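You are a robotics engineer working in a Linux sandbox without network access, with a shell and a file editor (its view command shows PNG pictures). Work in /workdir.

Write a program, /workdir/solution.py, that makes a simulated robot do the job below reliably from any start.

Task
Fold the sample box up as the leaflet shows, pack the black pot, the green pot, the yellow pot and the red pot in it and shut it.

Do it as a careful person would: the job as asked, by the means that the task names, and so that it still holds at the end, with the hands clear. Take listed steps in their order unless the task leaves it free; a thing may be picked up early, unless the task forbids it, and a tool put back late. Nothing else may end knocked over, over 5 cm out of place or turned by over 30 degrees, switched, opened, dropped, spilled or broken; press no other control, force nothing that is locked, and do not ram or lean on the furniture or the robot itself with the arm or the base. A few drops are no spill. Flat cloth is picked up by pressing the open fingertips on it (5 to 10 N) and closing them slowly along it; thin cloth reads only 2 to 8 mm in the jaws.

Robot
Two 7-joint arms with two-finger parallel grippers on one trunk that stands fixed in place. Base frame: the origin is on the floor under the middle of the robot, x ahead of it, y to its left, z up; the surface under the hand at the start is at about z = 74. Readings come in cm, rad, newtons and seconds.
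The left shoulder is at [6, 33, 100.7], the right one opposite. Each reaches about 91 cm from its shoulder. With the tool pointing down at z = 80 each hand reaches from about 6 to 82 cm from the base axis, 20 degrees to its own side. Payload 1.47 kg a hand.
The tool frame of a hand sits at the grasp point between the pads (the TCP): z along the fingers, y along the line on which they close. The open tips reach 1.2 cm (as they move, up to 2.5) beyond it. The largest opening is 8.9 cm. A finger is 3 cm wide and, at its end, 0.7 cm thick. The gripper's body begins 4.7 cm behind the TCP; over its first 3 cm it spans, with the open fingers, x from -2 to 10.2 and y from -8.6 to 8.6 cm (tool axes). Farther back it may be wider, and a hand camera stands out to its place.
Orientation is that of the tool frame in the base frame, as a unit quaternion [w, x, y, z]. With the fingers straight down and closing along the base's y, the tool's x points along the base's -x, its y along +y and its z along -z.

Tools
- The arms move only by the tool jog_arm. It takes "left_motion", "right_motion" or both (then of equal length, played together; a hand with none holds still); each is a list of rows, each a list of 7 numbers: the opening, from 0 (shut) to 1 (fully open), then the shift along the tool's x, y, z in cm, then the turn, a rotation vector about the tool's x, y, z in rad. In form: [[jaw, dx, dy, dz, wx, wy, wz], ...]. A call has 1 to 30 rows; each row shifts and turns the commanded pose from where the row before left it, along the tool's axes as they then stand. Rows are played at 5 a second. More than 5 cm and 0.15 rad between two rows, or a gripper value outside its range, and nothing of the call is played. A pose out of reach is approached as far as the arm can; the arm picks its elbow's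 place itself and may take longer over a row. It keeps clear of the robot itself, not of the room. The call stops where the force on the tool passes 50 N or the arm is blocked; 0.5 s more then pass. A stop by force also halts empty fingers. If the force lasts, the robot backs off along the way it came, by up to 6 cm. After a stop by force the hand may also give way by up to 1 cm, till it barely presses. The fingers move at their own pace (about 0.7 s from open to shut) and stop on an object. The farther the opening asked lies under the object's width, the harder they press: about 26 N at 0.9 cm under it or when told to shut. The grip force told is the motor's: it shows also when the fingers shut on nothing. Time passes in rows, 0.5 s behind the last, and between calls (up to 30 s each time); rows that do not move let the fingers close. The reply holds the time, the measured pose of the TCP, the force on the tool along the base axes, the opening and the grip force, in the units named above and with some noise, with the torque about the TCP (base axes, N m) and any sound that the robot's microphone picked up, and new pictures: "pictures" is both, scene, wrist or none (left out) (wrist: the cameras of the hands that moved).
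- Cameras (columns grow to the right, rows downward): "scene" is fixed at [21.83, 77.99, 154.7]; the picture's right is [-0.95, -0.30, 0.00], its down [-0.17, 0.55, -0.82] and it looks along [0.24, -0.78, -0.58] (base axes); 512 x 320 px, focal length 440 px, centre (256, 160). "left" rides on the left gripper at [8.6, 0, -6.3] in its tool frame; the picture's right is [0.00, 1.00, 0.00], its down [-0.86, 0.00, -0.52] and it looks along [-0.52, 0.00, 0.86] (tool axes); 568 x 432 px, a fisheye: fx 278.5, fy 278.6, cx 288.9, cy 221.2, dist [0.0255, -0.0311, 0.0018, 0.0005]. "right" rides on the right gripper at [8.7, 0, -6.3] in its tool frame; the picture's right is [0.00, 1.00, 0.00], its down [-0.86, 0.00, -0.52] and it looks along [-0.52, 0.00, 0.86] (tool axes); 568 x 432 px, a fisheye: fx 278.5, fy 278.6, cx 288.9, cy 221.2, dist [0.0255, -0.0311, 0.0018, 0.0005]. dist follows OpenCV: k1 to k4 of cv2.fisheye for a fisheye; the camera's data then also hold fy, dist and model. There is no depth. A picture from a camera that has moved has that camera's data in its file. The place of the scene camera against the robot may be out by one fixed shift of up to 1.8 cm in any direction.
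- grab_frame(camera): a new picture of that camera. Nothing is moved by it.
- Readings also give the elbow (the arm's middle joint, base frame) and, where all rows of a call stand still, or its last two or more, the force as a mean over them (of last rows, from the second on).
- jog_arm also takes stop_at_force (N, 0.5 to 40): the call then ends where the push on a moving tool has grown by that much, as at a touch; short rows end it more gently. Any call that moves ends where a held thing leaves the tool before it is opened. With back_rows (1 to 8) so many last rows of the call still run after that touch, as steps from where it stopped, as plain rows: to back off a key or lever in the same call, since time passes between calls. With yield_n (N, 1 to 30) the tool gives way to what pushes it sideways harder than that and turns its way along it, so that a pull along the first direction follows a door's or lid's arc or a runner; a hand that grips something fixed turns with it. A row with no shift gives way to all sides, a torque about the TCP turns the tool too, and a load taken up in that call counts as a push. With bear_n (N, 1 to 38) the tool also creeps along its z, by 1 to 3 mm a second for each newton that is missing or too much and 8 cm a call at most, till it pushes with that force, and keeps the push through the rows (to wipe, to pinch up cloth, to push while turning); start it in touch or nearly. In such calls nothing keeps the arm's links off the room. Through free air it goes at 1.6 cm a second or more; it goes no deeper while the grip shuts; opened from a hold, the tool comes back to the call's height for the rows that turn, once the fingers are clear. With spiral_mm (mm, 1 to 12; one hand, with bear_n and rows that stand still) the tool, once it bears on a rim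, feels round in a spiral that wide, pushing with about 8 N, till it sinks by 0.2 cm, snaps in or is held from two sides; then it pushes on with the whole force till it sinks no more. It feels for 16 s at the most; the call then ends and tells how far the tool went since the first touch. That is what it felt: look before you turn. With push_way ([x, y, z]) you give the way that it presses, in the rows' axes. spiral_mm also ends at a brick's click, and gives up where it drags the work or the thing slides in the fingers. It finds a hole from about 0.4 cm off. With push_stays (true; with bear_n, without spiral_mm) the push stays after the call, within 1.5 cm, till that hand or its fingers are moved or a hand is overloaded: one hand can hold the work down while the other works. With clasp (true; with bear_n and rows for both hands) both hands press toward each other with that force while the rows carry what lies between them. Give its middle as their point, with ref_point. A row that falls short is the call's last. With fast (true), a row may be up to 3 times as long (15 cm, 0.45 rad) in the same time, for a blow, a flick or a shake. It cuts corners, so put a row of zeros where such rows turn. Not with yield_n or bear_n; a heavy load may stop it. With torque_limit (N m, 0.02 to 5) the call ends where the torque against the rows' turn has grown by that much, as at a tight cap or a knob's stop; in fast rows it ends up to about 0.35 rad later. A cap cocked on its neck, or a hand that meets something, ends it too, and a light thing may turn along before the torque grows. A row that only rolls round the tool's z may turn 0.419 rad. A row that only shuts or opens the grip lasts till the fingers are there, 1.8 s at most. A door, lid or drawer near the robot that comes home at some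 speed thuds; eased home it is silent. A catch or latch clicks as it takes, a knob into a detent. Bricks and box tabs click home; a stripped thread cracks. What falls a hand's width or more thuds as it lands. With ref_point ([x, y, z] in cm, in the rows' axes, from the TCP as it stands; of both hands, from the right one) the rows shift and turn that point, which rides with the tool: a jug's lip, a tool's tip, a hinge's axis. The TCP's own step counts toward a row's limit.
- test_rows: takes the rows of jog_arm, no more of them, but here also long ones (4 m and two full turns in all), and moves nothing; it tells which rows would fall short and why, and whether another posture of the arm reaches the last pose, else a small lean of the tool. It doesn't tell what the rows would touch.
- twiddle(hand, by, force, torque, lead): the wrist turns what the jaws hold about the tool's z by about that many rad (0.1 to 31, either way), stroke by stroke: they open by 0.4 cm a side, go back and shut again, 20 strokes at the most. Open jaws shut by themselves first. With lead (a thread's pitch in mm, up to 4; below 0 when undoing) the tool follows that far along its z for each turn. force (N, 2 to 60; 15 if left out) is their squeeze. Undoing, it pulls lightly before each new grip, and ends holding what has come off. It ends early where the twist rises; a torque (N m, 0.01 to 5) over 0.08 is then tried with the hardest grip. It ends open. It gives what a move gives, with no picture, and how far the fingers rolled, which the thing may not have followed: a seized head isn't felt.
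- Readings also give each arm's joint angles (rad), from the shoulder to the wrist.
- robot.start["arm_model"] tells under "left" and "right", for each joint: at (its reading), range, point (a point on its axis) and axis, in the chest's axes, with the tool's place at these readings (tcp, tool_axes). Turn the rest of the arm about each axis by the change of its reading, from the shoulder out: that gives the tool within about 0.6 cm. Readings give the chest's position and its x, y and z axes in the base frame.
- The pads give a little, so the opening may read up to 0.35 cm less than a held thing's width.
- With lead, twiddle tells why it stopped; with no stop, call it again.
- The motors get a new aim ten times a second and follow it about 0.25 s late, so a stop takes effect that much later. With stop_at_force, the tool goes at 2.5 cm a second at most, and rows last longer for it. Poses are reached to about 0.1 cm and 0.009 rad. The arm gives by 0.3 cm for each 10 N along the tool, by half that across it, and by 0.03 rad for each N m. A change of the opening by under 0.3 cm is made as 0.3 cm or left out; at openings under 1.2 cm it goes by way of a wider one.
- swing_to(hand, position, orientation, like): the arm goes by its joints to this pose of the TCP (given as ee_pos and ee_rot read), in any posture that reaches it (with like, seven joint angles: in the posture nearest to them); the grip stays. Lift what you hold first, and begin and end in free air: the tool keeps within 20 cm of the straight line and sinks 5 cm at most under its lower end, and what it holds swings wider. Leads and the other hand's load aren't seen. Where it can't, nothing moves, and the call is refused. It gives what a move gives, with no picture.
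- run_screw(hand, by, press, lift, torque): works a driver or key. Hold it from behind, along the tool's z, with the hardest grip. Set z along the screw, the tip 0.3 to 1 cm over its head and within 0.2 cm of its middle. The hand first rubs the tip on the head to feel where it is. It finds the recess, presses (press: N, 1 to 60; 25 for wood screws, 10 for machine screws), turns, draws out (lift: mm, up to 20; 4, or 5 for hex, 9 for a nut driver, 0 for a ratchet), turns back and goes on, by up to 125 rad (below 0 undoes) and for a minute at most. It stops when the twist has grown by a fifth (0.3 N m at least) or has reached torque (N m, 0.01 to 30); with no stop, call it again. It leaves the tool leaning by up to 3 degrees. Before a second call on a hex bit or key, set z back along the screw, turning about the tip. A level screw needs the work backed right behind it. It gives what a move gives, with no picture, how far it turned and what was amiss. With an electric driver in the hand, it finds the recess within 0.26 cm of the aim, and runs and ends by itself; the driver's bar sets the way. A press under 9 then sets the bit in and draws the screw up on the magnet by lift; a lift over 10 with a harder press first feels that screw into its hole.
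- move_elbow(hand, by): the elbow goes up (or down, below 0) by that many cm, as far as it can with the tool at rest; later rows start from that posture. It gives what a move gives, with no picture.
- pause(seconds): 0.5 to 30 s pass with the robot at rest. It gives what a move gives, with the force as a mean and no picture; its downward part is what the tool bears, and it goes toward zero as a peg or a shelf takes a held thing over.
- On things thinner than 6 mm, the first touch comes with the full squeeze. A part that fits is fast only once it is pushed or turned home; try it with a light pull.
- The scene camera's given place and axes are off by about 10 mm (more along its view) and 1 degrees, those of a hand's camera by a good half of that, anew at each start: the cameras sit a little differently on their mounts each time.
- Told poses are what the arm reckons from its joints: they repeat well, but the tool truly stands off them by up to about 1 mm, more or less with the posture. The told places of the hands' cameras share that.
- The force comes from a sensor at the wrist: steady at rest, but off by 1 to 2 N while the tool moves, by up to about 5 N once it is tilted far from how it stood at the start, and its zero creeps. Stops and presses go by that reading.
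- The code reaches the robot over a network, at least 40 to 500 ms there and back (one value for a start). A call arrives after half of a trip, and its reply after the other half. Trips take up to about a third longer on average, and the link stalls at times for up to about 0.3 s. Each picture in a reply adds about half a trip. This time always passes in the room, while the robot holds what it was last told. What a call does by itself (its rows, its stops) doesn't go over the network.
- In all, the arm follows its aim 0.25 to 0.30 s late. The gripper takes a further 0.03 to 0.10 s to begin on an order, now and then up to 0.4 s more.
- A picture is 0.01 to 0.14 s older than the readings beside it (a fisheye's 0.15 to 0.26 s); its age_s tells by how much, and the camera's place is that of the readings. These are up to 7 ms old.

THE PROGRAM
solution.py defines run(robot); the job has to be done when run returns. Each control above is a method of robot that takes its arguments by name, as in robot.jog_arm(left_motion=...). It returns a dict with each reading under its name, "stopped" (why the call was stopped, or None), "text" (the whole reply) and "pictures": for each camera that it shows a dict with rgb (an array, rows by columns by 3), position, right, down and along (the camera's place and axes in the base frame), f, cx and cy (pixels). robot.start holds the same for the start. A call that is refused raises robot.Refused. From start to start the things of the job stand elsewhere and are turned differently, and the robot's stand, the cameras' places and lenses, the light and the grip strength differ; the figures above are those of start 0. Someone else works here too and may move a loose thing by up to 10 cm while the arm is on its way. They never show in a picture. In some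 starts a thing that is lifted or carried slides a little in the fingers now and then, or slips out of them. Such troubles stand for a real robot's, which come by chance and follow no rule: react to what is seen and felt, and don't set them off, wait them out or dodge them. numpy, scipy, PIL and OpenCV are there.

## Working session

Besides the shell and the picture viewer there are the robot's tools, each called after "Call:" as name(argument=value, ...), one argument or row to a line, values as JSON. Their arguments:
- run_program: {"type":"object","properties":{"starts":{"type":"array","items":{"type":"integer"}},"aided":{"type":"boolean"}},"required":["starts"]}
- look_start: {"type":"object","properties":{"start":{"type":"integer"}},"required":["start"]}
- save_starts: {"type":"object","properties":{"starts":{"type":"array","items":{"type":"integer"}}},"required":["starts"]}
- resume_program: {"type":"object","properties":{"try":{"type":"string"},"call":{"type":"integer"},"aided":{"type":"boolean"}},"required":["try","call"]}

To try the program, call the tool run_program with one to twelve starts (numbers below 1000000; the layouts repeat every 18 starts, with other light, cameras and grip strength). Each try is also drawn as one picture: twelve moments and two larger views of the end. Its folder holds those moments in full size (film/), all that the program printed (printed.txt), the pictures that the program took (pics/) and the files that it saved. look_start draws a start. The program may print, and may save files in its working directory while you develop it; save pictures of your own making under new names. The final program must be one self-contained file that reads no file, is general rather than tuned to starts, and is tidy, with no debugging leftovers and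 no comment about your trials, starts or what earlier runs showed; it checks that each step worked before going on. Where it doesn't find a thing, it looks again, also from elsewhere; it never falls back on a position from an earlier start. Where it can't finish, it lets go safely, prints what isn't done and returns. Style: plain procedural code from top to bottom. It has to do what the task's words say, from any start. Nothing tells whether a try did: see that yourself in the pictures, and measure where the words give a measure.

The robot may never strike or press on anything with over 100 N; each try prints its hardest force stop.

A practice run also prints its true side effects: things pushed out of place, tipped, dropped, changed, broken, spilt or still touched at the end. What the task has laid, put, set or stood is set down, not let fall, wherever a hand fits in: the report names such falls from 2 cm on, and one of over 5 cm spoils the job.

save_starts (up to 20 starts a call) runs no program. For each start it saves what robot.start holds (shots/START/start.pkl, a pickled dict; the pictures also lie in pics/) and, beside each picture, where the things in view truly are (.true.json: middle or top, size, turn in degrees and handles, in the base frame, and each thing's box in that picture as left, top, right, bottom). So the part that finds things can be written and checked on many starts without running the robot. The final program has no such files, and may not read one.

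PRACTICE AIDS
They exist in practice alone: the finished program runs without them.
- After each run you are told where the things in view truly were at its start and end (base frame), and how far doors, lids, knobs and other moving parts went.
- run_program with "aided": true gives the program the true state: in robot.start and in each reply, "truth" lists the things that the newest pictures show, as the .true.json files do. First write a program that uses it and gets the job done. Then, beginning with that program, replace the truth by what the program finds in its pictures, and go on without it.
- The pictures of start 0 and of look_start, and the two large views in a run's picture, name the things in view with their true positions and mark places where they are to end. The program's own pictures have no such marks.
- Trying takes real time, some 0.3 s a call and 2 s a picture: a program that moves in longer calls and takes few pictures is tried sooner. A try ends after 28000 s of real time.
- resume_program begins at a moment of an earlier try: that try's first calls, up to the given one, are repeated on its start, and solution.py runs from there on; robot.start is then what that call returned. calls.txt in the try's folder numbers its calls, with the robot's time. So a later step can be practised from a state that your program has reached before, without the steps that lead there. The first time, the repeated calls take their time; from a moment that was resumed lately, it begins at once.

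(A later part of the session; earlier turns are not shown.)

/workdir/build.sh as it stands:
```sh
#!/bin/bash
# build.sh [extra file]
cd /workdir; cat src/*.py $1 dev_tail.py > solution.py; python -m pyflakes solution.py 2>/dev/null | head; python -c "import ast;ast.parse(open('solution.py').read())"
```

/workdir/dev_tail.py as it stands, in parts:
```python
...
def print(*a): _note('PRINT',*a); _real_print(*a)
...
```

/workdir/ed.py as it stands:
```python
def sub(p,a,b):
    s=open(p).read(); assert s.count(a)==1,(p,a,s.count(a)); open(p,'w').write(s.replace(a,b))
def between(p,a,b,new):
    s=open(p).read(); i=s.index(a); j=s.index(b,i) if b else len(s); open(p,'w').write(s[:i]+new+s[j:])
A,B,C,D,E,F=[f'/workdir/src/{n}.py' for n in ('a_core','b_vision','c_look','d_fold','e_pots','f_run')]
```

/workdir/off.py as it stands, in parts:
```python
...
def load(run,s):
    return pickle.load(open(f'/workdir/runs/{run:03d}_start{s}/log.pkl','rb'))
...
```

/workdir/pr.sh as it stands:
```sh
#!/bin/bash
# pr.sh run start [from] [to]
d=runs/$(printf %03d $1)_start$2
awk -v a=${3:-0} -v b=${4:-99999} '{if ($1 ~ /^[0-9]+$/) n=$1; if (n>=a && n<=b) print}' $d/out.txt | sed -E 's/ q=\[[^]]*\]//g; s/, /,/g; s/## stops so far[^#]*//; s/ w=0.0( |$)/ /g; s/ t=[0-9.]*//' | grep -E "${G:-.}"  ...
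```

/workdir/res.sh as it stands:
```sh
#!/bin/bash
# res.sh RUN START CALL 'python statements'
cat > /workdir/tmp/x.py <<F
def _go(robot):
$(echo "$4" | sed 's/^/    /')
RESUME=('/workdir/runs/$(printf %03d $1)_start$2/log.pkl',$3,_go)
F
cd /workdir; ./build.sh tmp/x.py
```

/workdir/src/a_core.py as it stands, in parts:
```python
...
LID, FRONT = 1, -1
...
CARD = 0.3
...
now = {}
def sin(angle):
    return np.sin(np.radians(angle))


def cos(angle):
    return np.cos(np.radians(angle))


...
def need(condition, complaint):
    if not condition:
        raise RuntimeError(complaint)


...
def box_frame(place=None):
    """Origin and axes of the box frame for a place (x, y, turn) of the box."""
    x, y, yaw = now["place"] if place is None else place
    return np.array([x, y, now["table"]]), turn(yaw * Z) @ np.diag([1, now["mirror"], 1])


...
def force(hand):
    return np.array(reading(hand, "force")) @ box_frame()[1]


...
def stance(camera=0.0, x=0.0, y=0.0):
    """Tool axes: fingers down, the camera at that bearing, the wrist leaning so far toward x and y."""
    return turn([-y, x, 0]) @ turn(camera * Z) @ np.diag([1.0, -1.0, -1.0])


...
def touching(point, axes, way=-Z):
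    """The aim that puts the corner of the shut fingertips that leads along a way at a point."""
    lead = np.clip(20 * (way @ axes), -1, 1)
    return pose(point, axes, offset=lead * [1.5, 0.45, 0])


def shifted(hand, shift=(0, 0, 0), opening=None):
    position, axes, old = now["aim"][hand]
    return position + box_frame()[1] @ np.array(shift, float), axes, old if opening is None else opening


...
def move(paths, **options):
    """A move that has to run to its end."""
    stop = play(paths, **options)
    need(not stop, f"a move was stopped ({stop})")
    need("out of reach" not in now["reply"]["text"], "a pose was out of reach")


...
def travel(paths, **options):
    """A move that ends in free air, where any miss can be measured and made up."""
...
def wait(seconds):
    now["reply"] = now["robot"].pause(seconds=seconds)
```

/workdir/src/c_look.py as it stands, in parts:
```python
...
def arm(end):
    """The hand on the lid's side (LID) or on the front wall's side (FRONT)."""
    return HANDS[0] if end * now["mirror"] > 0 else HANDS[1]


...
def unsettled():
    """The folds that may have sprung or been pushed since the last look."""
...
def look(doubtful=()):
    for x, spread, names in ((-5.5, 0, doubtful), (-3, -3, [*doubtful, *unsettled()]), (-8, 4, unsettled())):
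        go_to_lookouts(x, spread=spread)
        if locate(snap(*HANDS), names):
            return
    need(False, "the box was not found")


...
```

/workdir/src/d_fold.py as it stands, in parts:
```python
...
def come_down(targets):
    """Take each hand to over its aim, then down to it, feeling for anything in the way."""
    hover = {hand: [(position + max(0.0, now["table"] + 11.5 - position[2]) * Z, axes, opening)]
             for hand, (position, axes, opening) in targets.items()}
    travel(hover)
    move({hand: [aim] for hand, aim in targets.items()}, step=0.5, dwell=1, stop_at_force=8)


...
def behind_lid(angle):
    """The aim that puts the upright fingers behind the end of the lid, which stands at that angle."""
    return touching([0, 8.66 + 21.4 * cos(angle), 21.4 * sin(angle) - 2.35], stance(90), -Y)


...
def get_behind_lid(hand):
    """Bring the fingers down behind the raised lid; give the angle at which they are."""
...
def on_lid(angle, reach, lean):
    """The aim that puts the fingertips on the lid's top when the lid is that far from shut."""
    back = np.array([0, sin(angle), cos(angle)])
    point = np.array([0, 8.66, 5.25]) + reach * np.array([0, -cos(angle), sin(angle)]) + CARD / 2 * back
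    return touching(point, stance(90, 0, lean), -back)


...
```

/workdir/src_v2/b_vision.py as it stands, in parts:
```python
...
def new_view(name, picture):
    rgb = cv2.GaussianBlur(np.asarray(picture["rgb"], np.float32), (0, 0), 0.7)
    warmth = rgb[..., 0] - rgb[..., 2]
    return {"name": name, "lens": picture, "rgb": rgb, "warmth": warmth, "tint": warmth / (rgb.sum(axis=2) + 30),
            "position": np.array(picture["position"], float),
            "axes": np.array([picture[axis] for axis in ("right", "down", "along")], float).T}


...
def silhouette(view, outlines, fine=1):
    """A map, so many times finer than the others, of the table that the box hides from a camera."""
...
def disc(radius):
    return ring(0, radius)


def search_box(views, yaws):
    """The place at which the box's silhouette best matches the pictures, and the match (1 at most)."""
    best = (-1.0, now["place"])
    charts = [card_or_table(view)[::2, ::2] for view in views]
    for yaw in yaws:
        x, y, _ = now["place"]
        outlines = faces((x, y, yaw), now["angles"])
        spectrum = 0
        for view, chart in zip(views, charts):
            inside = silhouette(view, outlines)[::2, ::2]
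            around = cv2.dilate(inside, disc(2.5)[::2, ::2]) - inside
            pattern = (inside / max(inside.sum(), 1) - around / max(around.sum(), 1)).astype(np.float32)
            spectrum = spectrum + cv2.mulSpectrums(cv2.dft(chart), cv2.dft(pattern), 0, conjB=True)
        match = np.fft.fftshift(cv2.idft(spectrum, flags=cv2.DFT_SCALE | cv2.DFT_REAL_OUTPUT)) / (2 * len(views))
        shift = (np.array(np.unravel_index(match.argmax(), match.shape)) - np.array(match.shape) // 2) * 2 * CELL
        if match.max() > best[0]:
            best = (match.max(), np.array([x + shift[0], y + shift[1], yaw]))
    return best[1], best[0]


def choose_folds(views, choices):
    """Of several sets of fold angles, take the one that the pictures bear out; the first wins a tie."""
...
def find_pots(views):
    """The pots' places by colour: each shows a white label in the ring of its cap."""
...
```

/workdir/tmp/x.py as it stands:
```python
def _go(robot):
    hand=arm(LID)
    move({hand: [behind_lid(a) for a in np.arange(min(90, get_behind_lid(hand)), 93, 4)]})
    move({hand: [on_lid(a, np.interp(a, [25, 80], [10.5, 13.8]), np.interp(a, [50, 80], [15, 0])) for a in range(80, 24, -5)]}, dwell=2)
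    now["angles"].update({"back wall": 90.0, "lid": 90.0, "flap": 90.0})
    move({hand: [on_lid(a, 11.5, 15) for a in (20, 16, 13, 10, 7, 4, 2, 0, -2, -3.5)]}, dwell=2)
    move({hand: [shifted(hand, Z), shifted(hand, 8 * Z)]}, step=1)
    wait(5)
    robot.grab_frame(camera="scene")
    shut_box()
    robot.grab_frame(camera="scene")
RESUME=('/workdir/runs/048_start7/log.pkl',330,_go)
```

```bash
cd /workdir && python - <<'E'
exec(open('ed.py').read())
between(C,"def locate(views","def look(doubtful",'''def guess_folds(views, names):
    """Search the whole range of these folds, two at a time."""
    for first in range(0, len(names), 2):
        pair = names[first:first + 2]
        ranges = [(now["angles"][name], *range(-40 if name.endswith("ear") else 0, 101, 10)) for name in pair]
        choose_folds(views, [dict(zip(pair, angles)) for angles in product(*ranges)])


def locate(views, doubtful=()):
    """Bring the places of box and pots and the folds up to date; tell whether the pictures bear them out."""
    old_place, old_angles = now["place"], dict(now["angles"])
    for guessed_first in ((), doubtful):
        guess_folds(views, guessed_first)
        place, _ = search_box(views, old_place[2] + np.arange(-40, 41, 5))
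        if np.abs((place - old_place) / [1.2, 1.2, 6]).max() > 1:
            now["place"] = place
        guess_folds(views, doubtful)
        count, share = fit_box(views, list(dict.fromkeys([*doubtful, *unsettled()])))
        if count > 220 and share > 0.7:
            now["seen"] = find_pots(views)
            now["pots"].update(now["seen"])
            return True
        now["place"], now["angles"] = old_place, dict(old_angles)
    return False


''')
E
cat > t13.py <<'E'
import pickle,sys,glob,copy
src=''.join(open(f).read() for f in sorted(glob.glob('src/*.py'))); exec(src)
_f=fit_box
def fit_box(*a,**k):
    q=_f(*a,**k); print('   FIT',np.round(now['place'],2),q,{n:round(v) for n,v in now['angles'].items() if n in('back wall','lid','flap')}); return q
L=pickle.load(open(f'runs/{sys.argv[1]}/log.pkl','rb'))
for i,l in enumerate(L):
    if l['name']=='grab_frame' and 'look.snap' in l['tag'] and l['kw']['camera']=='left':
        now.clear(); now.update(copy.deepcopy(l['now']))
        views=[new_view(e['kw']['camera'],e['r']['pictures'][e['kw']['camera']]) for e in (l,L[i+1])]
        T={t['name']:t for t in l['r']['truth']}
        print(l['n'],np.round(now['place'],1),T['sample box']['centre'],[T.get('sample box '+n,{}).get('now') for n in('back wall','lid','lid flap')])
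        print(locate(views,sys.argv[2].split(',')))
E
python t13.py 051_start7 "back wall,lid"
```

```text
339 [ 39.  -10.   -0.3] [39.0, -9.9, 74.1] [None, 46.0, 35.6]
   FIT [38.99 -9.81 -0.45] (np.int64(288), np.float64(0.9473684210526315)) {'back wall': 50, 'lid': 46, 'flap': 65}
True
348 [39.  -9.8 -0.5] [39.5, -12.8, 74.1] [None, 47.4, 35.7]
   FIT [ 39.78 -22.45  -0.5 ] (np.int64(117), np.float64(0.9669421487603306)) {'back wall': 54, 'lid': 12, 'flap': 63}
   FIT [ 39.54 -10.8   -0.45] (np.int64(236), np.float64(0.9147286821705426)) {'back wall': 79, 'lid': 19, 'flap': 72}
True
361 [ 39.5 -12.9  -0.4] [40.0, -16.0, 74.1] [None, 47.4, 35.7]
   FIT [ 40.24 -26.08  -1.44] (np.int64(116), np.float64(0.943089430894309)) {'back wall': 54, 'lid': 12, 'flap': 64}
   FIT [ 40.09 -14.1   -1.45] (np.int64(264), np.float64(0.9263157894736842)) {'back wall': 79, 'lid': 18, 'flap': 72}
True
393 [38.8 -6.1 -0.4] [39.6, -9.4, 74.1] [None, 46.9, 47.9]
   FIT [39.69 -9.44 -0.26] (np.int64(416), np.float64(1.0)) {'back wall': 13, 'lid': 49, 'flap': 62}
True
408 [39.7 -9.4 -0.3] [39.7, -26.9, 74.1] [14.9, 47.0, 21.0]
   FIT [ 40.12 -28.97  -0.09] (np.int64(152), np.float64(0.7676767676767676)) {'back wall': 44, 'lid': -1, 'flap': 90}
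   FIT [ 39.49 -20.76   0.21] (np.int64(71), np.float64(0.568)) {'back wall': 78, 'lid': -9, 'flap': 87}
False
431 [39.  -6.  -0.9] [39.8, -9.4, 74.1] [None, 46.6, 33.9]
   FIT [39.88 -9.39 -0.8 ] (np.int64(405), np.float64(1.0)) {'back wall': 15, 'lid': 46, 'flap': 85}
True
```

```bash
cd /workdir && python - <<'E'
exec(open('ed.py').read())
between(C,"def guess_folds(views","def look(doubtful",'''def locate(views, doubtful=()):
    """Bring the places of box and pots and the folds up to date; tell whether the pictures bear them out."""
    before = now["place"], dict(now["angles"])
    for reach in (40, 10, 10):
        place, _ = search_box(views, now["place"][2] + np.arange(-reach, reach + 1, 5))
        if np.abs((place - now["place"]) / [0.8, 0.8, 6]).max() < 1:
            break
        now["place"] = place
    for first in range(0, len(doubtful), 2):
        pair = doubtful[first:first + 2]
        ranges = [(now["angles"][name], *range(-40 if name.endswith("ear") else 0, 101, 10)) for name in pair]
        choose_folds(views, [dict(zip(pair, angles)) for angles in product(*ranges)])
    count, share = fit_box(views, list(dict.fromkeys([*doubtful, *unsettled()])))
    if count < 240 or share < 0.7:
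        now["place"], now["angles"] = before
        return False
    now["seen"] = find_pots(views)
    now["pots"].update(now["seen"])
    return True


''')
sub(B,'''        spectrum = 0
        for view, chart in zip(views, charts):
            inside = silhouette(view, outlines)[::2, ::2]
            around = cv2.dilate(inside, disc(2.5)[::2, ::2]) - inside
''','''        low = [corners for corners in outlines if corners[:, 2].max() < now["table"] + 8]
        spectrum = 0
        for view, chart in zip(views, charts):
            inside = silhouette(view, low)[::2, ::2]
            around = cv2.dilate(inside, disc(2.5)[::2, ::2]) * (1 - silhouette(view, outlines)[::2, ::2])
''')
sub(B,'''"""The place at which the box's silhouette best matches the pictures, and the match (1 at most)."""''','''"""The place at which the box's low panels best match the pictures, and the match (1 at most)."""''')
E
python t13.py 051_start7 "back wall,lid"
cat > t14.py <<'E'
import pickle,sys,glob,copy
src=''.join(open(f).read() for f in sorted(glob.glob('src/*.py'))); exec(src)
rng=np.random.default_rng(0)
for d in sys.argv[2:]:
  L=pickle.load(open(f'runs/{d}/log.pkl','rb')); bad=0;n=0
  for i,l in enumerate(L[:-2]):
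    if l['name']=='grab_frame' and ('look.snap' in l['tag'] or 'look_for_pots.snap' in l['tag']) and l['kw']['camera']=='left':
        now.clear(); now.update(copy.deepcopy(l['now'])); ref=L[i+2]['now']
        views=[new_view(e['kw']['camera'],e['r']['pictures'][e['kw']['camera']]) for e in (l,L[i+1])]
        a=rng.uniform(0,6.3); m=float(sys.argv[1])
        now['place']=now['place']+[m*np.cos(a),m*np.sin(a),rng.uniform(-2,2)*m]
        ok=locate(views,[]); n+=1
        err=now['place']-ref['place']
        if not ok or np.abs(err/[.25,.25,1]).max()>1: bad+=1; print(d,l['n'],l['tag'],ok,np.round(err,2))
  print(d,n,bad)
E
(python t14.py 0 048_start7 048_start13 > tmp/a.txt &  python t14.py 1 048_start4 048_start3 > tmp/b.txt & python t14.py 9 048_start9 048_start15 > tmp/c.txt; wait); cat tmp/a.txt tmp/b.txt tmp/c.txt; nproc
```

```text
339 [ 39.  -10.   -0.3] [39.0, -9.9, 74.1] [None, 46.0, 35.6]
   FIT [38.99 -9.81 -0.45] (np.int64(288), np.float64(0.9473684210526315)) {'back wall': 50, 'lid': 46, 'flap': 65}
True
348 [39.  -9.8 -0.5] [39.5, -12.8, 74.1] [None, 47.4, 35.7]
   FIT [ 39.54 -12.77  -0.44] (np.int64(322), np.float64(0.9847094801223242)) {'back wall': 51, 'lid': 48, 'flap': 48}
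True
361 [ 39.5 -12.9  -0.4] [40.0, -16.0, 74.1] [None, 47.4, 35.7]
   FIT [ 40.05 -16.03  -1.46] (np.int64(313), np.float64(0.9873817034700315)) {'back wall': 51, 'lid': 48, 'flap': 46}
True
393 [38.8 -6.1 -0.4] [39.6, -9.4, 74.1] [None, 46.9, 47.9]
   FIT [39.69 -9.44 -0.26] (np.int64(416), np.float64(1.0)) {'back wall': 13, 'lid': 49, 'flap': 62}
True
408 [39.7 -9.4 -0.3] [39.7, -26.9, 74.1] [14.9, 47.0, 21.0]
   FIT [ 39.66 -26.88   0.05] (np.int64(236), np.float64(0.7217125382262997)) {'back wall': 30, 'lid': 24, 'flap': 90}
False
431 [39.  -6.  -0.9] [39.8, -9.4, 74.1] [None, 46.6, 33.9]
   FIT [39.88 -9.39 -0.76] (np.int64(415), np.float64(1.0)) {'back wall': 13, 'lid': 48, 'flap': 83}
True
048_start7 22 0
048_start13 35 0
048_start4 19 0
048_start3 25 0
048_start9 21 0
048_start15 22 0
2
```

```bash
cd /workdir && python - <<'E'
exec(open('ed.py').read())
between(D,"def on_lid(",None,'''def on_lid(angle, reach, lean=15.0, wall=90.0):
    """The aim that puts the fingertips on the lid's top when the lid is that far from shut."""
    back = np.array([0, sin(angle), cos(angle)])
    hinge = np.array([0, 8.66 + 5.1 * cos(wall), CARD / 2 + 5.1 * sin(wall)])
    point = hinge + reach * np.array([0, -cos(angle), sin(angle)]) + CARD / 2 * back
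    return touching(point, stance(90, 0, lean), -back)


def before_box(y, z, lean=10.0):
    return touching([0, y, z], stance(-90, 0, -lean), Y)


def bring_lid_over(hand, helper):
    """Push the lid over until the flap hangs just above the front wall.

    A lid that is bent already is pushed low down, so that the back wall rises before the wings come down.
    """
    wall, bend = now["angles"]["back wall"], now["angles"]["lid"]
    if bend < 20:
        travel({helper: [before_box(-22, 12)]})
        move({hand: [behind_lid(a) for a in np.arange(min(90, get_behind_lid(hand)), 93, 4)]})
        path = [on_lid(a, np.interp(a, [25, 80], [10.5, 13.8]), np.interp(a, [50, 80], [15, 0]))
                for a in range(80, 24, -5)]
    else:
        come_down({helper: before_box(-9.6, 2.5, 25)})
        move({helper: [before_box(-8.9, 2.5, 25)]})
        stages = np.linspace([180 - wall - bend, wall], [28, 90], 12)
        path = [on_lid(a, 4, max(15, a - 65), wall) for a, wall in stages] + [on_lid(25, 10.5)]
        behind = path[0][0] + 3 * box_frame()[1] @ Y
        travel({hand: [(behind + height * box_frame()[1] @ [0, 0.5, 1], *path[0][1:]) for height in (16, 0)]})
    now["angles"].update({"back wall": 50.0, "lid": 45.0})
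    move({hand: path}, step=1, dwell=2, stop_at_force=12)
    move({helper: [shifted(helper, -4 * Y), before_box(-14, 9)]})


def tuck_flap(hand, helper):
    """Push the flap in over the front wall and lower the lid, until the flap is felt to slide down inside."""
    for deeper in (0, 0.3, 0.6):
        travel({helper: [before_box(-13, 9), before_box(-10.5, 7.6)]})
        push = [(-9.2, 7.5), (-8.6, 6.9), (-8, 6.4), (-7.5, 6.1), (-7.2 + deeper, 6)]
        move({helper: [before_box(y, z) for y, z in push]}, step=0.5, dwell=2)
        move({hand: [on_lid(a, 10.5) for a in (23, 21, 19, 17, 15, 14, 13)]}, dwell=2)
        move({helper: [before_box(-9, 6.5), before_box(-13, 9)]})
        idle = force(hand)[2]
        move({hand: [on_lid(a, 10.5) for a in (11, 9, 7, 5)]}, dwell=3)
        if force(hand)[2] - idle < 3:
            return
        move({hand: [on_lid(a, 10.5) for a in (10, 15, 20, 25)]}, dwell=2)
    need(False, "the flap did not go in")


def shut_lid():
    """Tuck the lid in, press it home and give it time to spring up, should it not hold."""
    hand, helper = arm(LID), arm(FRONT)
    if now["angles"]["back wall"] + now["angles"]["lid"] < 165:
        bring_lid_over(hand, helper)
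        tuck_flap(hand, helper)
    else:
        travel({hand: [on_lid(45, 14), on_lid(22, 11.5)]})
    move({hand: [on_lid(a, 11.5) for a in (4, 2, 0, -2, -3.5)]}, step=0.5, dwell=2)
    now["angles"].update({"back wall": 90.0, "lid": 90.0, "flap": 90.0})
    move({hand: [shifted(hand, Z), shifted(hand, 8 * Z)]}, step=1)
    wait(5)
''')
E
./res.sh 48 7 330 'hand,helper=arm(LID),arm(FRONT)
bring_lid_over(hand, helper)
for a in (17,13,10,7,5):
    move({hand: [on_lid(a, 10.5)]}, step=0.5, dwell=3); robot.grab_frame(camera="scene")
move({hand: [on_lid(a, 10.5) for a in (10, 15, 20, 25)]}, dwell=2); robot.grab_frame(camera="scene")
move({hand: [on_lid(a, 10.5) for a in range(30,90,10)]+[on_lid(90,14),on_lid(110,20)]})
wait(5)
robot.grab_frame(camera="scene")
shut_box()
robot.grab_frame(camera="scene")'
```

```text
(no output)
```

Call:
resume_program(
  try="048_start7",
  call=330,
  aided=true,
)

```text
start 7: the program ran to its end; ended at 974 s after 42 calls; force stops 0; side effects: none; picture: runs/052_start7/film.png
truly, at the start (base frame, cm): sample box middle [39.3, -18.8, 74.1], turned -7.0 degrees; black pot middle [58.4, -6.6, 75.2], turned 31.0 degrees; sample box inside top [39.4, -18.6, 74.3], turned -7.0 degrees; green pot middle [60.9, 0.4, 75.2], turned 147.0 degrees; yellow pot middle [58.0, 14.6, 75.2], turned 101.0 degrees; red pot middle [61.5, -19.0, 75.2], turned 117.0 degrees; sample box front wall middle [38.1, -29.9, 74.1], turned to -0.0 degrees (shut 90.0, open 0.0); sample box right front ear middle [48.7, -31.1, 74.1], turned to -0.0 degrees (shut 90.0, open 0.0); sample box wall top middle [37.7, -32.8, 74.1], turned to -0.0 degrees (shut 90.0, open 0.0); sample box right side middle [50.0, -20.0, 74.1], turned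 to -0.0 degrees (shut 90.0, open 0.0); sample box inner wall middle [37.4, -35.6, 74.1], turned to -0.0 degrees (shut 90.0, open 0.0); sample box left front ear middle [27.4, -28.7, 74.1], turned to -0.0 degrees (shut 90.0, open 0.0); sample box lid flap middle [43.0, 13.2, 74.1], turned to 0.0 degrees (shut 90.0, open 0.0); sample box lid middle [41.8, 3.0, 74.1], turned to 0.0 degrees (shut 90.0, open 0.0); sample box left lid wing middle [32.3, 4.5, 74.1], turned to 0.0 degrees (shut 90.0, open 0.0); sample box left side middle [28.7, -17.5, 74.1], turned to -0.0 degrees (shut 90.0, open 0.0)
truly, at the end (base frame, cm): sample box inside top [39.0, -9.7, 74.3], turned -1.0 degrees; sample box wall top middle [38.9, -18.2, 79.3], turned to 80.7 degrees (shut 90.0, open 0.0); sample box inner wall middle [38.9, -17.9, 76.8], turned to 98.4 degrees (shut 90.0, open 0.0); sample box front wall middle [38.9, -18.6, 76.7], turned to 89.5 degrees (shut 90.0, open 0.0); sample box lid flap middle [38.9, -17.4, 76.5], turned to 85.3 degrees (shut 90.0, open 0.0); sample box lid middle [39.0, -9.2, 78.9], turned to 94.5 degrees (shut 90.0, open 0.0); sample box left lid wing middle [31.3, -9.4, 76.9], turned to 92.3 degrees (shut 90.0, open 0.0); sample box left side middle [30.8, -9.8, 76.7], turned to 89.6 degrees (shut 90.0, open 0.0); sample box right lid wing middle [46.6, -9.5, 76.9], turned to 92.9 degrees (shut 90.0, open 0.0); sample box right side middle [47.1, -10.0, 76.7], turned to 89.6 degrees (shut 90.0, open 0.0); sample box back wall middle [39.0, -1.1, 76.7], turned to 87.8 degrees (shut 90.0, open 0.0)
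truly, parts that move: sample box front wall turns from 90 (shut) to 0 (open) degrees: -0 at the start, -0 to 89.5 on the way, 89.5 at the end; sample box right front ear turns from 90 (shut) to 0 (open) degrees: -0 at the start, -0 to 89.6 on the way, 89.6 at the end; sample box wall top turns from 90 (shut) to 0 (open) degrees: -0 at the start, -0 to 80.9 on the way, 80.7 at the end; sample box right side turns from 90 (shut) to 0 (open) degrees: -0 at the start, -0 to 89.6 on the way, 89.6 at the end; sample box inner wall turns from 90 (shut) to 0 (open) degrees: -0 at the start, -0 to 98.4 on the way, 98.4 at the end; sample box left front ear turns from 90 (shut) to 0 (open) degrees: -0 at the start, -0 to 89.6 on the way, 89.6 at the end; sample box lid flap turns from 90 (shut) to 0 (open) degrees: 0 at the start, 0 to 99.2 on the way, 85.3 at the end; sample box lid turns from 90 (shut) to 0 (open) degrees: 0 at the start, -0.5 to 94.5 on the way, 94.5 at the end
```

```bash
cd /workdir && W=190 ./pr.sh 52 7 | sed -E 's/ (sR|sL|eRF|eLF|eRB|eLB|fw|wt|iw|nfe|nbe|ffe|fbe)=[0-9]+//g'
```

```text
331 bring_lid_over.travel | r tip=[0.1,-23.52,11.84] e=[0.1,-0.0,0.1] F=[0.0,-0.5,-0.2] 
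332 bring_lid_over.get_behind_lid.travel | l tip=[-0.13,32.96,8.02] e=[-0.1,0.0,0.1] F=[-0.6,0.2,-0.1] 
333 bring_lid_over.move | l tip=[-0.03,9.15,19.15] e=[-0.0,-0.0,0.1] F=[-0.4,0.6,-0.5] 
334 bring_lid_over.move | l tip=[-0.06,0.64,9.58] e=[-0.1,-0.0,0.1] F=[0.4,0.1,0.7] 
335 bring_lid_over.move | r tip=[0.07,-15.51,8.82] e=[0.1,-0.0,0.1] F=[0.2,-0.6,0.1] 
336 move | l tip=[-0.06,-0.4,8.39] e=[-0.1,-0.1,0.2] F=[-0.3,0.1,0.5] 
337  TRUE bw=90 lid=72 flap=68 wR=95 wL=93 box=[39.0,-9.9],-1.0
338 move | l tip=[-0.04,-2.58,8.15] e=[-0.0,-0.0,0.1] F=[-0.1,0.2,0.4] 
339  TRUE lid=76 flap=68 wR=95 wL=93 box=[39.0,-9.9],-1.0
340 move | l tip=[-0.11,-3.21,7.78] e=[-0.1,-0.1,0.2] F=[-0.4,-0.6,0.5] 
341  TRUE lid=79 flap=68 wR=95 wL=93 box=[39.0,-9.9],-1.0
342 move | l tip=[-0.1,-3.23,7.26] e=[-0.1,-0.0,0.2] F=[-0.3,-0.8,0.8] 
343  TRUE lid=82 flap=64 wR=94 wL=93 box=[39.0,-9.9],-1.0
344 move | l tip=[-0.06,-3.27,6.93] e=[-0.1,-0.0,0.2] F=[0.4,-1.2,1.7] 
345  TRUE lid=84 flap=56 wR=94 wL=93 box=[39.0,-9.9],-1.0
346 move | l tip=[-0.11,0.59,9.66] e=[-0.1,-0.1,0.2] F=[-0.2,-0.0,0.1] 
347  TRUE bw=85 lid=70 flap=56 wR=94 wL=93 box=[39.0,-9.9],-1.0
348 move | l tip=[-0.09,17.07,23.77] e=[-0.1,-0.0,0.2] F=[-0.2,-0.2,-0.5] 
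349 wait
350  TRUE lid=50 flap=56 wR=94 wL=93 box=[39.0,-9.9],-1.0
351 look.go_to_lookouts.travel | l tip=[-5.55,19.98,24.24] e=[-0.0,-0.0,0.2] F=[-0.6,-0.3,-0.3] | r tip=[-5.42,-10.11,19.06] e=[0.1,-0.1,0.1] F=[0.4,-0.6,-0.2] 
352 look.go_to_lookouts.travel | l tip=[-5.48,19.96,24.0] e=[0.0,-0.1,0.0] F=[-0.8,-0.1,-0.6] 
353 shut_box.look.snap TRUE lid=50 flap=56 wR=94 wL=93 box=[39.0,-9.9],-1.0
354 shut_box.look.snap TRUE lid=50 flap=56 wR=94 wL=93 box=[39.0,-9.9],-1.0
   FIT [38.99,-9.83,-0.35] 305 0.97 bw=53 lid=50 flap=60 ns=89 nw=96 fs=88 0.7s 
355 bring_lid_over.come_down.travel | r tip=[0.05,-11.08,9.39] e=[0.1,-0.1,0.1] F=[0.1,-0.6,0.0] 
356 bring_lid_over.come_down.move | r tip=[0.05,-11.03,1.93] e=[0.1,-0.1,0.1] F=[0.4,-0.2,0.2] 
357 shut_lid.bring_lid_over.move | r tip=[0.11,-10.32,1.92] e=[0.1,-0.1,0.1] F=[0.2,-0.4,0.1] 
358 shut_lid.bring_lid_over.travel | l tip=[0.04,15.55,7.65] e=[0.0,0.1,-0.1] F=[-0.1,-0.3,-0.2] 
359 shut_lid.bring_lid_over.move | l tip=[0.12,0.66,9.27] e=[0.1,0.0,-0.2] F=[-0.3,-0.0,0.0] 
360 shut_lid.bring_lid_over.move | r tip=[0.08,-15.53,8.82] e=[0.1,-0.0,0.1] F=[0.3,0.0,0.5] 
361 shut_lid.tuck_flap.travel | r tip=[0.05,-12.05,7.34] e=[0.1,-0.1,0.0] F=[0.0,-0.5,0.3] 
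362 shut_lid.tuck_flap.move | r tip=[0.04,-8.79,5.77] e=[0.0,-0.1,0.0] F=[-0.2,-1.9,0.2] 
363 shut_lid.tuck_flap.move | l tip=[0.15,-2.51,7.91] e=[0.1,0.0,-0.1] F=[0.3,0.4,1.0] 
364 shut_lid.tuck_flap.move | r tip=[0.03,-14.53,8.77] e=[0.0,-0.0,0.0] F=[0.2,-0.2,-0.2] 
365 shut_lid.tuck_flap.move | l tip=[0.09,-3.16,6.61] e=[0.1,0.1,-0.1] F=[-0.2,-0.9,1.3] 
366 attempt.shut_lid.move | l tip=[0.19,-4.3,5.31] e=[0.2,-0.0,0.2] F=[-0.9,-0.1,7.2] 
367 attempt.shut_lid.move | l tip=[0.12,-4.25,13.0] e=[0.1,0.0,-0.1] F=[-0.1,-0.4,-0.3] 
368 attempt.shut_lid.wait
369 look.go_to_lookouts.travel | l tip=[-5.49,19.94,23.97] e=[0.0,-0.1,-0.0] F=[-0.6,-0.1,-0.6] | r tip=[-5.36,-10.08,19.04] e=[0.1,-0.1,0.0] F=[0.2,-0.6,0.1] 
370 work.look.snap TRUE lid=94 flap=85 wR=93 wL=92 box=[39.0,-9.9],-1.0
371 work.look.snap TRUE bw=88 lid=94 flap=85 wR=93 wL=92 box=[39.0,-9.9],-1.0
   FIT [39.0,-9.92,-0.46] 373 0.94 bw=88 lid=88 flap=90 ns=89 nw=96 fs=89 0.5s 
372  TRUE bw=88 lid=94 flap=85 wR=93 wL=92
```

```bash
cd /workdir && python - <<'E'
exec(open('ed.py').read())
sub(D,"""    move({helper: [shifted(helper, -4 * Y), before_box(-14, 9)]})
""","""    move({helper: [shifted(helper, -4 * Y), before_box(-15, 13)]})
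""")
between(D,"def tuck_flap(","def shut_lid(",'''def tuck_flap(hand, helper):
    """Stroke the flap down and in over the front wall, and lower the lid until the wall keeps the flap in."""
    travel({helper: [before_box(-9.7, 13)]})
    push = [(-9.7, 7.6), (-9.2, 7.5), (-8.6, 6.9), (-8, 6.4), (-7.5, 6.1), (-7.2, 6)]
    move({helper: [before_box(y, z) for y, z in push]}, step=0.5, dwell=2)
    move({hand: [on_lid(a, 10.5) for a in (23, 21, 19, 17, 15, 14, 13)]}, dwell=2)
    move({helper: [before_box(-9, 6.5), before_box(-13, 9), before_box(-22, 12)]})


''')
sub(D,"for a in (4, 2, 0, -2, -3.5)]}, step=0.5, dwell=2)","for a in (13, 10, 7, 4, 2, 0, -1.5, -3)]}, dwell=2)")
E
./res.sh 48 7 330 'hand,helper=arm(LID),arm(FRONT)
bring_lid_over(hand, helper)
now["angles"].update({"back wall": 90.0, "lid": 90.0, "flap": 90.0})
move({hand: [on_lid(a, 11.5, 15) for a in (20, 16, 13, 10, 7, 4, 2, 0, -1.5, -3)]}, dwell=2)
move({hand: [shifted(hand, Z), shifted(hand, 8 * Z)]}, step=1)
wait(5)
robot.grab_frame(camera="scene")
shut_box()
robot.grab_frame(camera="scene")'
```

```text
(no output)
```

Call:
resume_program(
  try="048_start7",
  call=330,
  aided=true,
)

```text
start 7: the program ran to its end; ended at 963 s after 30 calls; force stops 0; side effects: none; picture: runs/053_start7/film.png
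truly, at the start (base frame, cm): sample box middle [39.3, -18.8, 74.1], turned -7.0 degrees; black pot middle [58.4, -6.6, 75.2], turned 31.0 degrees; sample box inside top [39.4, -18.6, 74.3], turned -7.0 degrees; green pot middle [60.9, 0.4, 75.2], turned 147.0 degrees; yellow pot middle [58.0, 14.6, 75.2], turned 101.0 degrees; red pot middle [61.5, -19.0, 75.2], turned 117.0 degrees; sample box front wall middle [38.1, -29.9, 74.1], turned to -0.0 degrees (shut 90.0, open 0.0); sample box right front ear middle [48.7, -31.1, 74.1], turned to -0.0 degrees (shut 90.0, open 0.0); sample box wall top middle [37.7, -32.8, 74.1], turned to -0.0 degrees (shut 90.0, open 0.0); sample box right side middle [50.0, -20.0, 74.1], turned to -0.0 degrees (shut 90.0, open 0.0); sample box inner wall middle [37.4, -35.6, 74.1], turned to -0.0 degrees (shut 90.0, open 0.0); sample box left front ear middle [27.4, -28.7, 74.1], turned to -0.0 degrees (shut 90.0, open 0.0); sample box lid flap middle [43.0, 13.2, 74.1], turned to 0.0 degrees (shut 90.0, open 0.0); sample box lid middle [41.8, 3.0, 74.1], turned to 0.0 degrees (shut 90.0, open 0.0); sample box left lid wing middle [32.3, 4.5, 74.1], turned to 0.0 degrees (shut 90.0, open 0.0); sample box left side middle [28.7, -17.5, 74.1], turned to -0.0 degrees (shut 90.0, open 0.0)
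truly, at the end (base frame, cm): sample box inside top [39.0, -9.7, 74.3], turned -1.0 degrees; sample box wall top middle [38.9, -18.2, 79.3], turned to 80.6 degrees (shut 90.0, open 0.0); sample box inner wall middle [38.9, -17.8, 76.8], turned to 98.6 degrees (shut 90.0, open 0.0); sample box front wall middle [38.9, -18.6, 76.7], turned to 89.5 degrees (shut 90.0, open 0.0); sample box lid flap middle [38.9, -17.4, 76.5], turned to 85.1 degrees (shut 90.0, open 0.0); sample box lid middle [39.0, -9.2, 78.9], turned to 94.6 degrees (shut 90.0, open 0.0); sample box left lid wing middle [31.3, -9.3, 76.9], turned to 92.2 degrees (shut 90.0, open 0.0); sample box left side middle [30.8, -9.8, 76.7], turned to 89.7 degrees (shut 90.0, open 0.0); sample box right lid wing middle [46.6, -9.5, 76.9], turned to 93.0 degrees (shut 90.0, open 0.0); sample box right side middle [47.1, -10.0, 76.7], turned to 89.7 degrees (shut 90.0, open 0.0); sample box back wall middle [39.0, -1.1, 76.7], turned to 87.7 degrees (shut 90.0, open 0.0)
truly, parts that move: sample box front wall turns from 90 (shut) to 0 (open) degrees: -0 at the start, -0 to 89.5 on the way, 89.5 at the end; sample box right front ear turns from 90 (shut) to 0 (open) degrees: -0 at the start, -0 to 89.6 on the way, 89.6 at the end; sample box wall top turns from 90 (shut) to 0 (open) degrees: -0 at the start, -0 to 80.9 on the way, 80.6 at the end; sample box right side turns from 90 (shut) to 0 (open) degrees: -0 at the start, -0 to 89.7 on the way, 89.7 at the end; sample box inner wall turns from 90 (shut) to 0 (open) degrees: -0 at the start, -0 to 98.6 on the way, 98.6 at the end; sample box left front ear turns from 90 (shut) to 0 (open) degrees: -0 at the start, -0 to 89.6 on the way, 89.6 at the end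; sample box lid flap turns from 90 (shut) to 0 (open) degrees: 0 at the start, 0 to 98.8 on the way, 85.1 at the end; sample box lid turns from 90 (shut) to 0 (open) degrees: 0 at the start, -0.5 to 94.6 on the way, 94.6 at the end
```

```bash
cd /workdir && W=190 ./pr.sh 53 7 | sed -E 's/ (sR|sL|eRF|eLF|eRB|eLB|fw|wt|iw|nfe|nbe|ffe|fbe)=[0-9]+//g'
```

```text
331 bring_lid_over.travel | r tip=[0.08,-23.55,11.78] e=[0.1,-0.1,0.0] F=[0.2,-0.6,-0.1] 
332 bring_lid_over.get_behind_lid.travel | l tip=[-0.13,32.97,8.01] e=[-0.1,0.0,0.1] F=[-0.5,0.3,-0.2] 
333 bring_lid_over.move | l tip=[-0.03,9.17,19.12] e=[-0.0,-0.0,0.1] F=[-0.6,0.7,-0.5] 
334 bring_lid_over.move | l tip=[-0.06,0.59,9.59] e=[-0.1,-0.1,0.2] F=[-0.1,-0.2,1.0] 
335 bring_lid_over.move | r tip=[0.07,-16.53,12.86] e=[0.1,-0.1,0.1] F=[0.5,-0.5,-0.2] 
336 move | l tip=[-0.05,-4.42,6.08] e=[-0.1,-0.1,0.9] F=[-3.6,3.7,12.9] 
337 move | l tip=[-0.08,-4.31,13.38] e=[-0.1,-0.0,0.2] F=[0.1,-0.3,0.2] 
338 wait
339  TRUE lid=66 flap=34 wR=94 wL=93 box=[39.0,-9.9],-1.0
340 look.go_to_lookouts.travel | l tip=[-5.51,19.96,24.2] e=[-0.0,-0.0,0.2] F=[-0.6,-0.2,-0.3] | r tip=[-5.44,-10.03,19.1] e=[0.1,-0.0,0.1] F=[0.2,-0.5,0.0] 
341 look.go_to_lookouts.travel | l tip=[-5.51,19.97,23.98] e=[-0.0,-0.0,-0.0] F=[-0.5,-0.1,-0.6] 
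342 shut_box.look.snap TRUE lid=46 flap=36 wR=94 wL=93 box=[39.0,-9.9],-1.0
343 shut_box.look.snap TRUE lid=46 flap=36 wR=94 wL=93 box=[39.0,-9.9],-1.0
   FIT [38.98,-9.79,-0.46] 271 0.94 bw=51 lid=46 flap=63 ns=89 nw=96 fs=88 0.9s 
344 bring_lid_over.come_down.travel | r tip=[0.09,-11.04,9.34] e=[0.1,-0.1,0.1] F=[0.3,-0.4,0.1] 
345 bring_lid_over.come_down.move | r tip=[0.08,-11.04,1.92] e=[0.1,-0.1,0.1] F=[0.2,-0.6,-0.1] 
346 shut_lid.bring_lid_over.move | r tip=[-0.04,-10.33,1.92] e=[-0.0,-0.1,0.1] F=[0.3,-0.6,0.1] 
347 shut_lid.bring_lid_over.travel | l tip=[-0.01,16.03,7.63] e=[-0.0,0.0,-0.0] F=[0.0,-0.3,-0.1] 
348 shut_lid.bring_lid_over.move | l tip=[0.02,0.66,9.37] e=[0.0,0.0,-0.1] F=[-0.4,-0.1,0.1] 
349 shut_lid.bring_lid_over.move | r tip=[0.09,-16.58,12.79] e=[0.1,-0.1,0.0] F=[0.3,-0.7,-0.4] 
350 shut_lid.tuck_flap.travel | r tip=[0.04,-11.23,12.8] e=[0.0,-0.0,0.1] F=[0.4,-0.7,0.0] 
351 shut_lid.tuck_flap.move | r tip=[0.05,-8.87,5.84] e=[0.1,-0.2,0.1] F=[0.1,-1.8,0.4] 
352 shut_lid.tuck_flap.move | l tip=[0.09,-2.49,8.09] e=[0.1,0.1,0.1] F=[-0.5,1.0,2.2] 
353 shut_lid.tuck_flap.move | r tip=[0.1,-23.65,11.79] e=[0.1,-0.2,0.0] F=[0.2,-0.8,0.4] 
354 attempt.shut_lid.move | l tip=[0.03,-4.33,5.32] e=[0.0,-0.0,0.1] F=[-1.5,0.2,3.4] 
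355 attempt.shut_lid.move | l tip=[0.04,-4.25,13.18] e=[0.0,0.0,-0.0] F=[-0.4,-0.0,-0.4] 
356 attempt.shut_lid.wait
357 look.go_to_lookouts.travel | l tip=[-5.51,19.99,24.07] e=[-0.0,0.0,0.1] F=[-0.5,-0.2,-0.3] | r tip=[-5.45,-10.18,19.03] e=[0.1,-0.2,0.0] F=[0.2,-0.5,-0.3] 
358 work.look.snap TRUE lid=95 flap=85 wR=93 wL=92 box=[39.0,-9.9],-1.0
359 work.look.snap TRUE bw=88 lid=95 flap=85 wR=93 wL=92 box=[39.0,-9.9],-1.0
   FIT [39.02,-9.9,-0.42] 427 0.96 bw=88 lid=87 flap=90 ns=89 nw=96 fs=89 0.6s 
360  TRUE bw=88 lid=95 flap=85 wR=93 wL=92
```

```bash
cd /workdir && python - <<'E'
exec(open('ed.py').read())
sub(D,"    wait(5)\n","    wait(12)\n")
E
./build.sh; cp -r src src_v3
```

```text
(no output)
```

Call:
run_program(
  starts=[18,37,56,77,96,116,136,155,174,194,214,233],
  aided=true,
)

```text
start 18: the program ran to its end; ended at 1127 s after 463 calls; force stops 0; side effects: none; picture: runs/054_start18/film.png
truly, at the start (base frame, cm): sample box middle [45.7, -18.4, 74.1], turned -165.0 degrees; black pot middle [66.4, -24.6, 75.2], turned 146.0 degrees; sample box inside top [45.8, -18.6, 74.3], turned -165.0 degrees; green pot middle [64.5, 5.4, 75.2], turned -21.0 degrees; yellow pot middle [66.0, -0.9, 75.2], turned -92.0 degrees; red pot middle [62.6, -13.9, 75.2], turned -84.0 degrees; sample box right back ear middle [38.3, -32.0, 74.1], turned to 0.0 degrees (shut 90.0, open 0.0); sample box right side middle [35.4, -21.2, 74.1], turned to -0.0 degrees (shut 90.0, open 0.0); sample box back wall middle [48.7, -29.3, 74.1], turned to -0.0 degrees (shut 90.0, open 0.0); sample box right lid wing middle [42.2, -42.5, 74.1], turned to 0.0 degrees (shut 90.0, open 0.0); sample box right front ear middle [32.5, -10.4, 74.1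], turned to -0.0 degrees (shut 90.0, open 0.0); sample box lid middle [51.5, -39.6, 74.1], turned to 0.0 degrees (shut 90.0, open 0.0); sample box front wall middle [42.8, -7.6, 74.1], turned to -0.0 degrees (shut 90.0, open 0.0); sample box left back ear middle [59.0, -26.4, 74.1], turned to 0.0 degrees (shut 90.0, open 0.0); sample box left side middle [56.1, -15.6, 74.1], turned to -0.0 degrees (shut 90.0, open 0.0); sample box wall top middle [42.0, -4.8, 74.1], turned to -0.0 degrees (shut 90.0, open 0.0)
truly, at the end (base frame, cm): sample box inside top [44.0, 6.0, 74.3], turned -178.0 degrees; sample box wall top middle [43.7, 14.5, 79.3], turned to 88.3 degrees (shut 90.0, open 0.0); sample box lid flap middle [43.8, 13.7, 77.1], turned to 87.2 degrees (shut 90.0, open 0.0); sample box front wall middle [43.7, 14.8, 76.7], turned to 89.4 degrees (shut 90.0, open 0.0); sample box inner wall middle [43.7, 14.1, 76.8], turned to 90.9 degrees (shut 90.0, open 0.0); sample box lid middle [44.0, 5.5, 79.2], turned to 92.5 degrees (shut 90.0, open 0.0); sample box right lid wing middle [36.4, 5.5, 77.3], turned to 90.9 degrees (shut 90.0, open 0.0); sample box right side middle [35.9, 5.9, 76.7], turned to 89.5 degrees (shut 90.0, open 0.0); sample box left lid wing middle [51.6, 6.1, 77.3], turned to 93.8 degrees (shut 90.0, open 0.0); sample box left side middle [52.2, 6.5, 76.7], turned to 89.5 degrees (shut 90.0, open 0.0); sample box back wall middle [44.3, -2.6, 76.7], turned to 87.6 degrees (shut 90.0, open 0.0)
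truly, parts that move: sample box right back ear turns from 90 (shut) to 0 (open) degrees: 0 at the start, -29.8 to 163.1 on the way, 90.5 at the end; sample box right side turns from 90 (shut) to 0 (open) degrees: -0 at the start, -0.1 to 147.2 on the way, 89.5 at the end; sample box back wall turns from 90 (shut) to 0 (open) degrees: -0 at the start, -0.8 to 90.5 on the way, 87.6 at the end; sample box right lid wing turns from 90 (shut) to 0 (open) degrees: 0 at the start, -0.1 to 158.1 on the way, 90.9 at the end; sample box right front ear turns from 90 (shut) to 0 (open) degrees: -0 at the start, -29.8 to 162.6 on the way, 89.6 at the end; sample box lid turns from 90 (shut) to 0 (open) degrees: 0 at the start, -0.3 to 92.5 on the way, 92.5 at the end; sample box front wall turns from 90 (shut) to 0 (open) degrees: -0 at the start, -0.2 to 90.5 on the way, 89.4 at the end; sample box left back ear turns from 90 (shut) to 0 (open) degrees: 0 at the start, -27.9 to 164 on the way, 91 at the end
fold_front: the tabs did not click home
fold_wing: the panel's edge slipped off the fingers
The box is folded, packed and shut.

start 37: the program ran to its end; ended at 1046 s after 455 calls; force stops 0; side effects: none; picture: runs/054_start37/film.png
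truly, at the start (base frame, cm): sample box middle [34.7, -13.6, 74.1], turned -6.0 degrees; black pot middle [54.8, -4.4, 75.2], turned -26.0 degrees; sample box inside top [34.8, -13.5, 74.3], turned -6.0 degrees; green pot middle [50.2, 19.9, 75.2], turned 35.0 degrees; yellow pot middle [55.1, 7.9, 75.2], turned -29.0 degrees; red pot middle [54.4, -12.2, 75.2], turned 117.0 degrees; sample box right side middle [45.4, -14.7, 74.1], turned to -0.0 degrees (shut 90.0, open 0.0); sample box right front ear middle [44.3, -25.9, 74.1], turned to -0.0 degrees (shut 90.0, open 0.0); sample box leaflet middle [71.0, 1.9, 87.3], turned -91.0 degrees; sample box front wall middle [33.6, -24.8, 74.1], turned to -0.0 degrees (shut 90.0, open 0.0); sample box lid flap middle [38.0, 18.4, 74.1], turned to 0.0 degrees (shut 90.0, open 0.0); sample box right lid wing middle [46.6, 7.5, 74.1], turned to 0.0 degrees (shut 90.0, open 0.0); sample box wall top middle [33.3, -27.7, 74.1], turned to -0.0 degrees (shut 90.0, open 0.0); sample box right back ear middle [46.5, -3.6, 74.1], turned to 0.0 degrees (shut 90.0, open 0.0); sample box inner wall middle [33.0, -30.5, 74.1], turned to -0.0 degrees (shut 90.0, open 0.0); sample box back wall middle [35.9, -2.5, 74.1], turned to -0.0 degrees (shut 90.0, open 0.0)
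truly, at the end (base frame, cm): sample box inside top [39.0, -1.7, 74.3], turned 0.0 degrees; sample box wall top middle [39.0, -10.3, 79.3], turned to 85.9 degrees (shut 90.0, open 0.0); sample box lid flap middle [39.0, -9.4, 77.1], turned to 87.3 degrees (shut 90.0, open 0.0); sample box front wall middle [39.0, -10.6, 76.7], turned to 89.5 degrees (shut 90.0, open 0.0); sample box inner wall middle [39.0, -9.9, 76.8], turned to 93.2 degrees (shut 90.0, open 0.0); sample box lid middle [39.0, -1.2, 79.2], turned to 92.4 degrees (shut 90.0, open 0.0); sample box left lid wing middle [31.3, -1.5, 77.3], turned to 89.8 degrees (shut 90.0, open 0.0); sample box left side middle [30.9, -1.9, 76.7], turned to 89.5 degrees (shut 90.0, open 0.0); sample box right lid wing middle [46.6, -1.6, 77.3], turned to 94.6 degrees (shut 90.0, open 0.0); sample box right side middle [47.2, -1.9, 76.7], turned to 89.5 degrees (shut 90.0, open 0.0); sample box back wall middle [39.1, 6.9, 76.7], turned to 87.6 degrees (shut 90.0, open 0.0); sample box leaflet middle [71.0, 1.9, 87.3], turned -91.0 degrees
truly, parts that move: sample box right side turns from 90 (shut) to 0 (open) degrees: -0 at the start, -0 to 145.1 on the way, 89.5 at the end; sample box right front ear turns from 90 (shut) to 0 (open) degrees: -0 at the start, -25 to 162.3 on the way, 89.6 at the end; sample box front wall turns from 90 (shut) to 0 (open) degrees: -0 at the start, -0.1 to 90.5 on the way, 89.5 at the end; sample box lid flap turns from 90 (shut) to 0 (open) degrees: 0 at the start, 0 to 126.7 on the way, 87.3 at the end; sample box right lid wing turns from 90 (shut) to 0 (open) degrees: 0 at the start, 0 to 164.5 on the way, 94.6 at the end; sample box wall top turns from 90 (shut) to 0 (open)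 degrees: -0 at the start, -0 to 87.8 on the way, 85.9 at the end; sample box right back ear turns from 90 (shut) to 0 (open) degrees: 0 at the start, -25 to 165.3 on the way, 92.1 at the end; sample box inner wall turns from 90 (shut) to 0 (open) degrees: -0 at the start, -0 to 134.7 on the way, 93.2 at the end
fold_front: the tabs did not click home
The box is folded, packed and shut.

start 56: the program ran to its end; ended at 942 s after 411 calls; force stops 0; side effects: none; picture: runs/054_start56/film.png
truly, at the start (base frame, cm): sample box middle [46.2, -13.4, 74.1], turned 0.0 degrees; black pot middle [69.9, -6.7, 75.2], turned -136.0 degrees; sample box inside top [46.2, -13.3, 74.3], turned 0.0 degrees; green pot middle [63.2, -4.7, 75.2], turned 101.0 degrees; yellow pot middle [64.3, -19.2, 75.2], turned -63.0 degrees; red pot middle [73.7, -26.8, 75.2], turned -101.0 degrees; sample box left lid wing middle [36.6, 8.9, 74.1], turned to 0.0 degrees (shut 90.0, open 0.0); sample box left front ear middle [35.5, -24.7, 74.1], turned to -0.0 degrees (shut 90.0, open 0.0); sample box lid middle [46.3, 8.5, 74.1], turned to 0.0 degrees (shut 90.0, open 0.0); sample box left back ear middle [35.6, -2.2, 74.1], turned to 0.0 degrees (shut 90.0, open 0.0); sample box front wall middle [46.2, -24.7, 74.1], turned to -0.0 degrees (shut 90.0, open 0.0); sample box wall top middle [46.2, -27.5, 74.1], turned to -0.0 degrees (shut 90.0, open 0.0); sample box inner wall middle [46.2, -30.4, 74.1], turned to -0.0 degrees (shut 90.0, open 0.0); sample box back wall middle [46.3, -2.2, 74.1], turned to -0.0 degrees (shut 90.0, open 0.0); sample box left side middle [35.5, -13.4, 74.1], turned to -0.0 degrees (shut 90.0, open 0.0); sample box lid flap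 middle [46.3, 18.7, 74.1], turned to 0.0 degrees (shut 90.0, open 0.0)
truly, at the end (base frame, cm): sample box inside top [49.3, -5.8, 74.3], turned -1.0 degrees; sample box wall top middle [49.2, -14.3, 79.3], turned to 88.1 degrees (shut 90.0, open 0.0); sample box lid flap middle [49.2, -13.5, 77.1], turned to 87.3 degrees (shut 90.0, open 0.0); sample box front wall middle [49.2, -14.6, 76.7], turned to 89.4 degrees (shut 90.0, open 0.0); sample box inner wall middle [49.2, -13.9, 76.8], turned to 91.1 degrees (shut 90.0, open 0.0); sample box lid middle [49.3, -5.2, 79.2], turned to 92.4 degrees (shut 90.0, open 0.0); sample box left lid wing middle [41.6, -5.4, 77.3], turned to 90.7 degrees (shut 90.0, open 0.0); sample box left side middle [41.1, -5.8, 76.7], turned to 89.5 degrees (shut 90.0, open 0.0); sample box right lid wing middle [56.8, -5.7, 77.3], turned to 96.3 degrees (shut 90.0, open 0.0); sample box right side middle [57.5, -6.1, 76.7], turned to 89.6 degrees (shut 90.0, open 0.0); sample box back wall middle [49.4, 2.8, 76.7], turned to 87.6 degrees (shut 90.0, open 0.0)
truly, parts that move: sample box left lid wing turns from 90 (shut) to 0 (open) degrees: 0 at the start, -0.1 to 158.2 on the way, 90.7 at the end; sample box left front ear turns from 90 (shut) to 0 (open) degrees: -0 at the start, -27.9 to 161.7 on the way, 89.6 at the end; sample box lid turns from 90 (shut) to 0 (open) degrees: 0 at the start, -0.3 to 92.4 on the way, 92.4 at the end; sample box left back ear turns from 90 (shut) to 0 (open) degrees: 0 at the start, -27.9 to 164.3 on the way, 91.5 at the end; sample box front wall turns from 90 (shut) to 0 (open) degrees: -0 at the start, -0.2 to 90.5 on the way, 89.4 at the end; sample box wall top turns from 90 (shut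) to 0 (open) degrees: -0 at the start, -0.8 to 89.7 on the way, 88.1 at the end; sample box inner wall turns from 90 (shut) to 0 (open) degrees: -0 at the start, -0.9 to 132 on the way, 91.1 at the end; sample box back wall turns from 90 (shut) to 0 (open) degrees: -0 at the start, -1.3 to 90.5 on the way, 87.6 at the end
fold_front: the tabs did not click home
The box is folded, packed and shut.

start 77: the program ran to its end; ended at 687 s after 285 calls; force stops 0; side effects: none; picture: runs/054_start77/film.png
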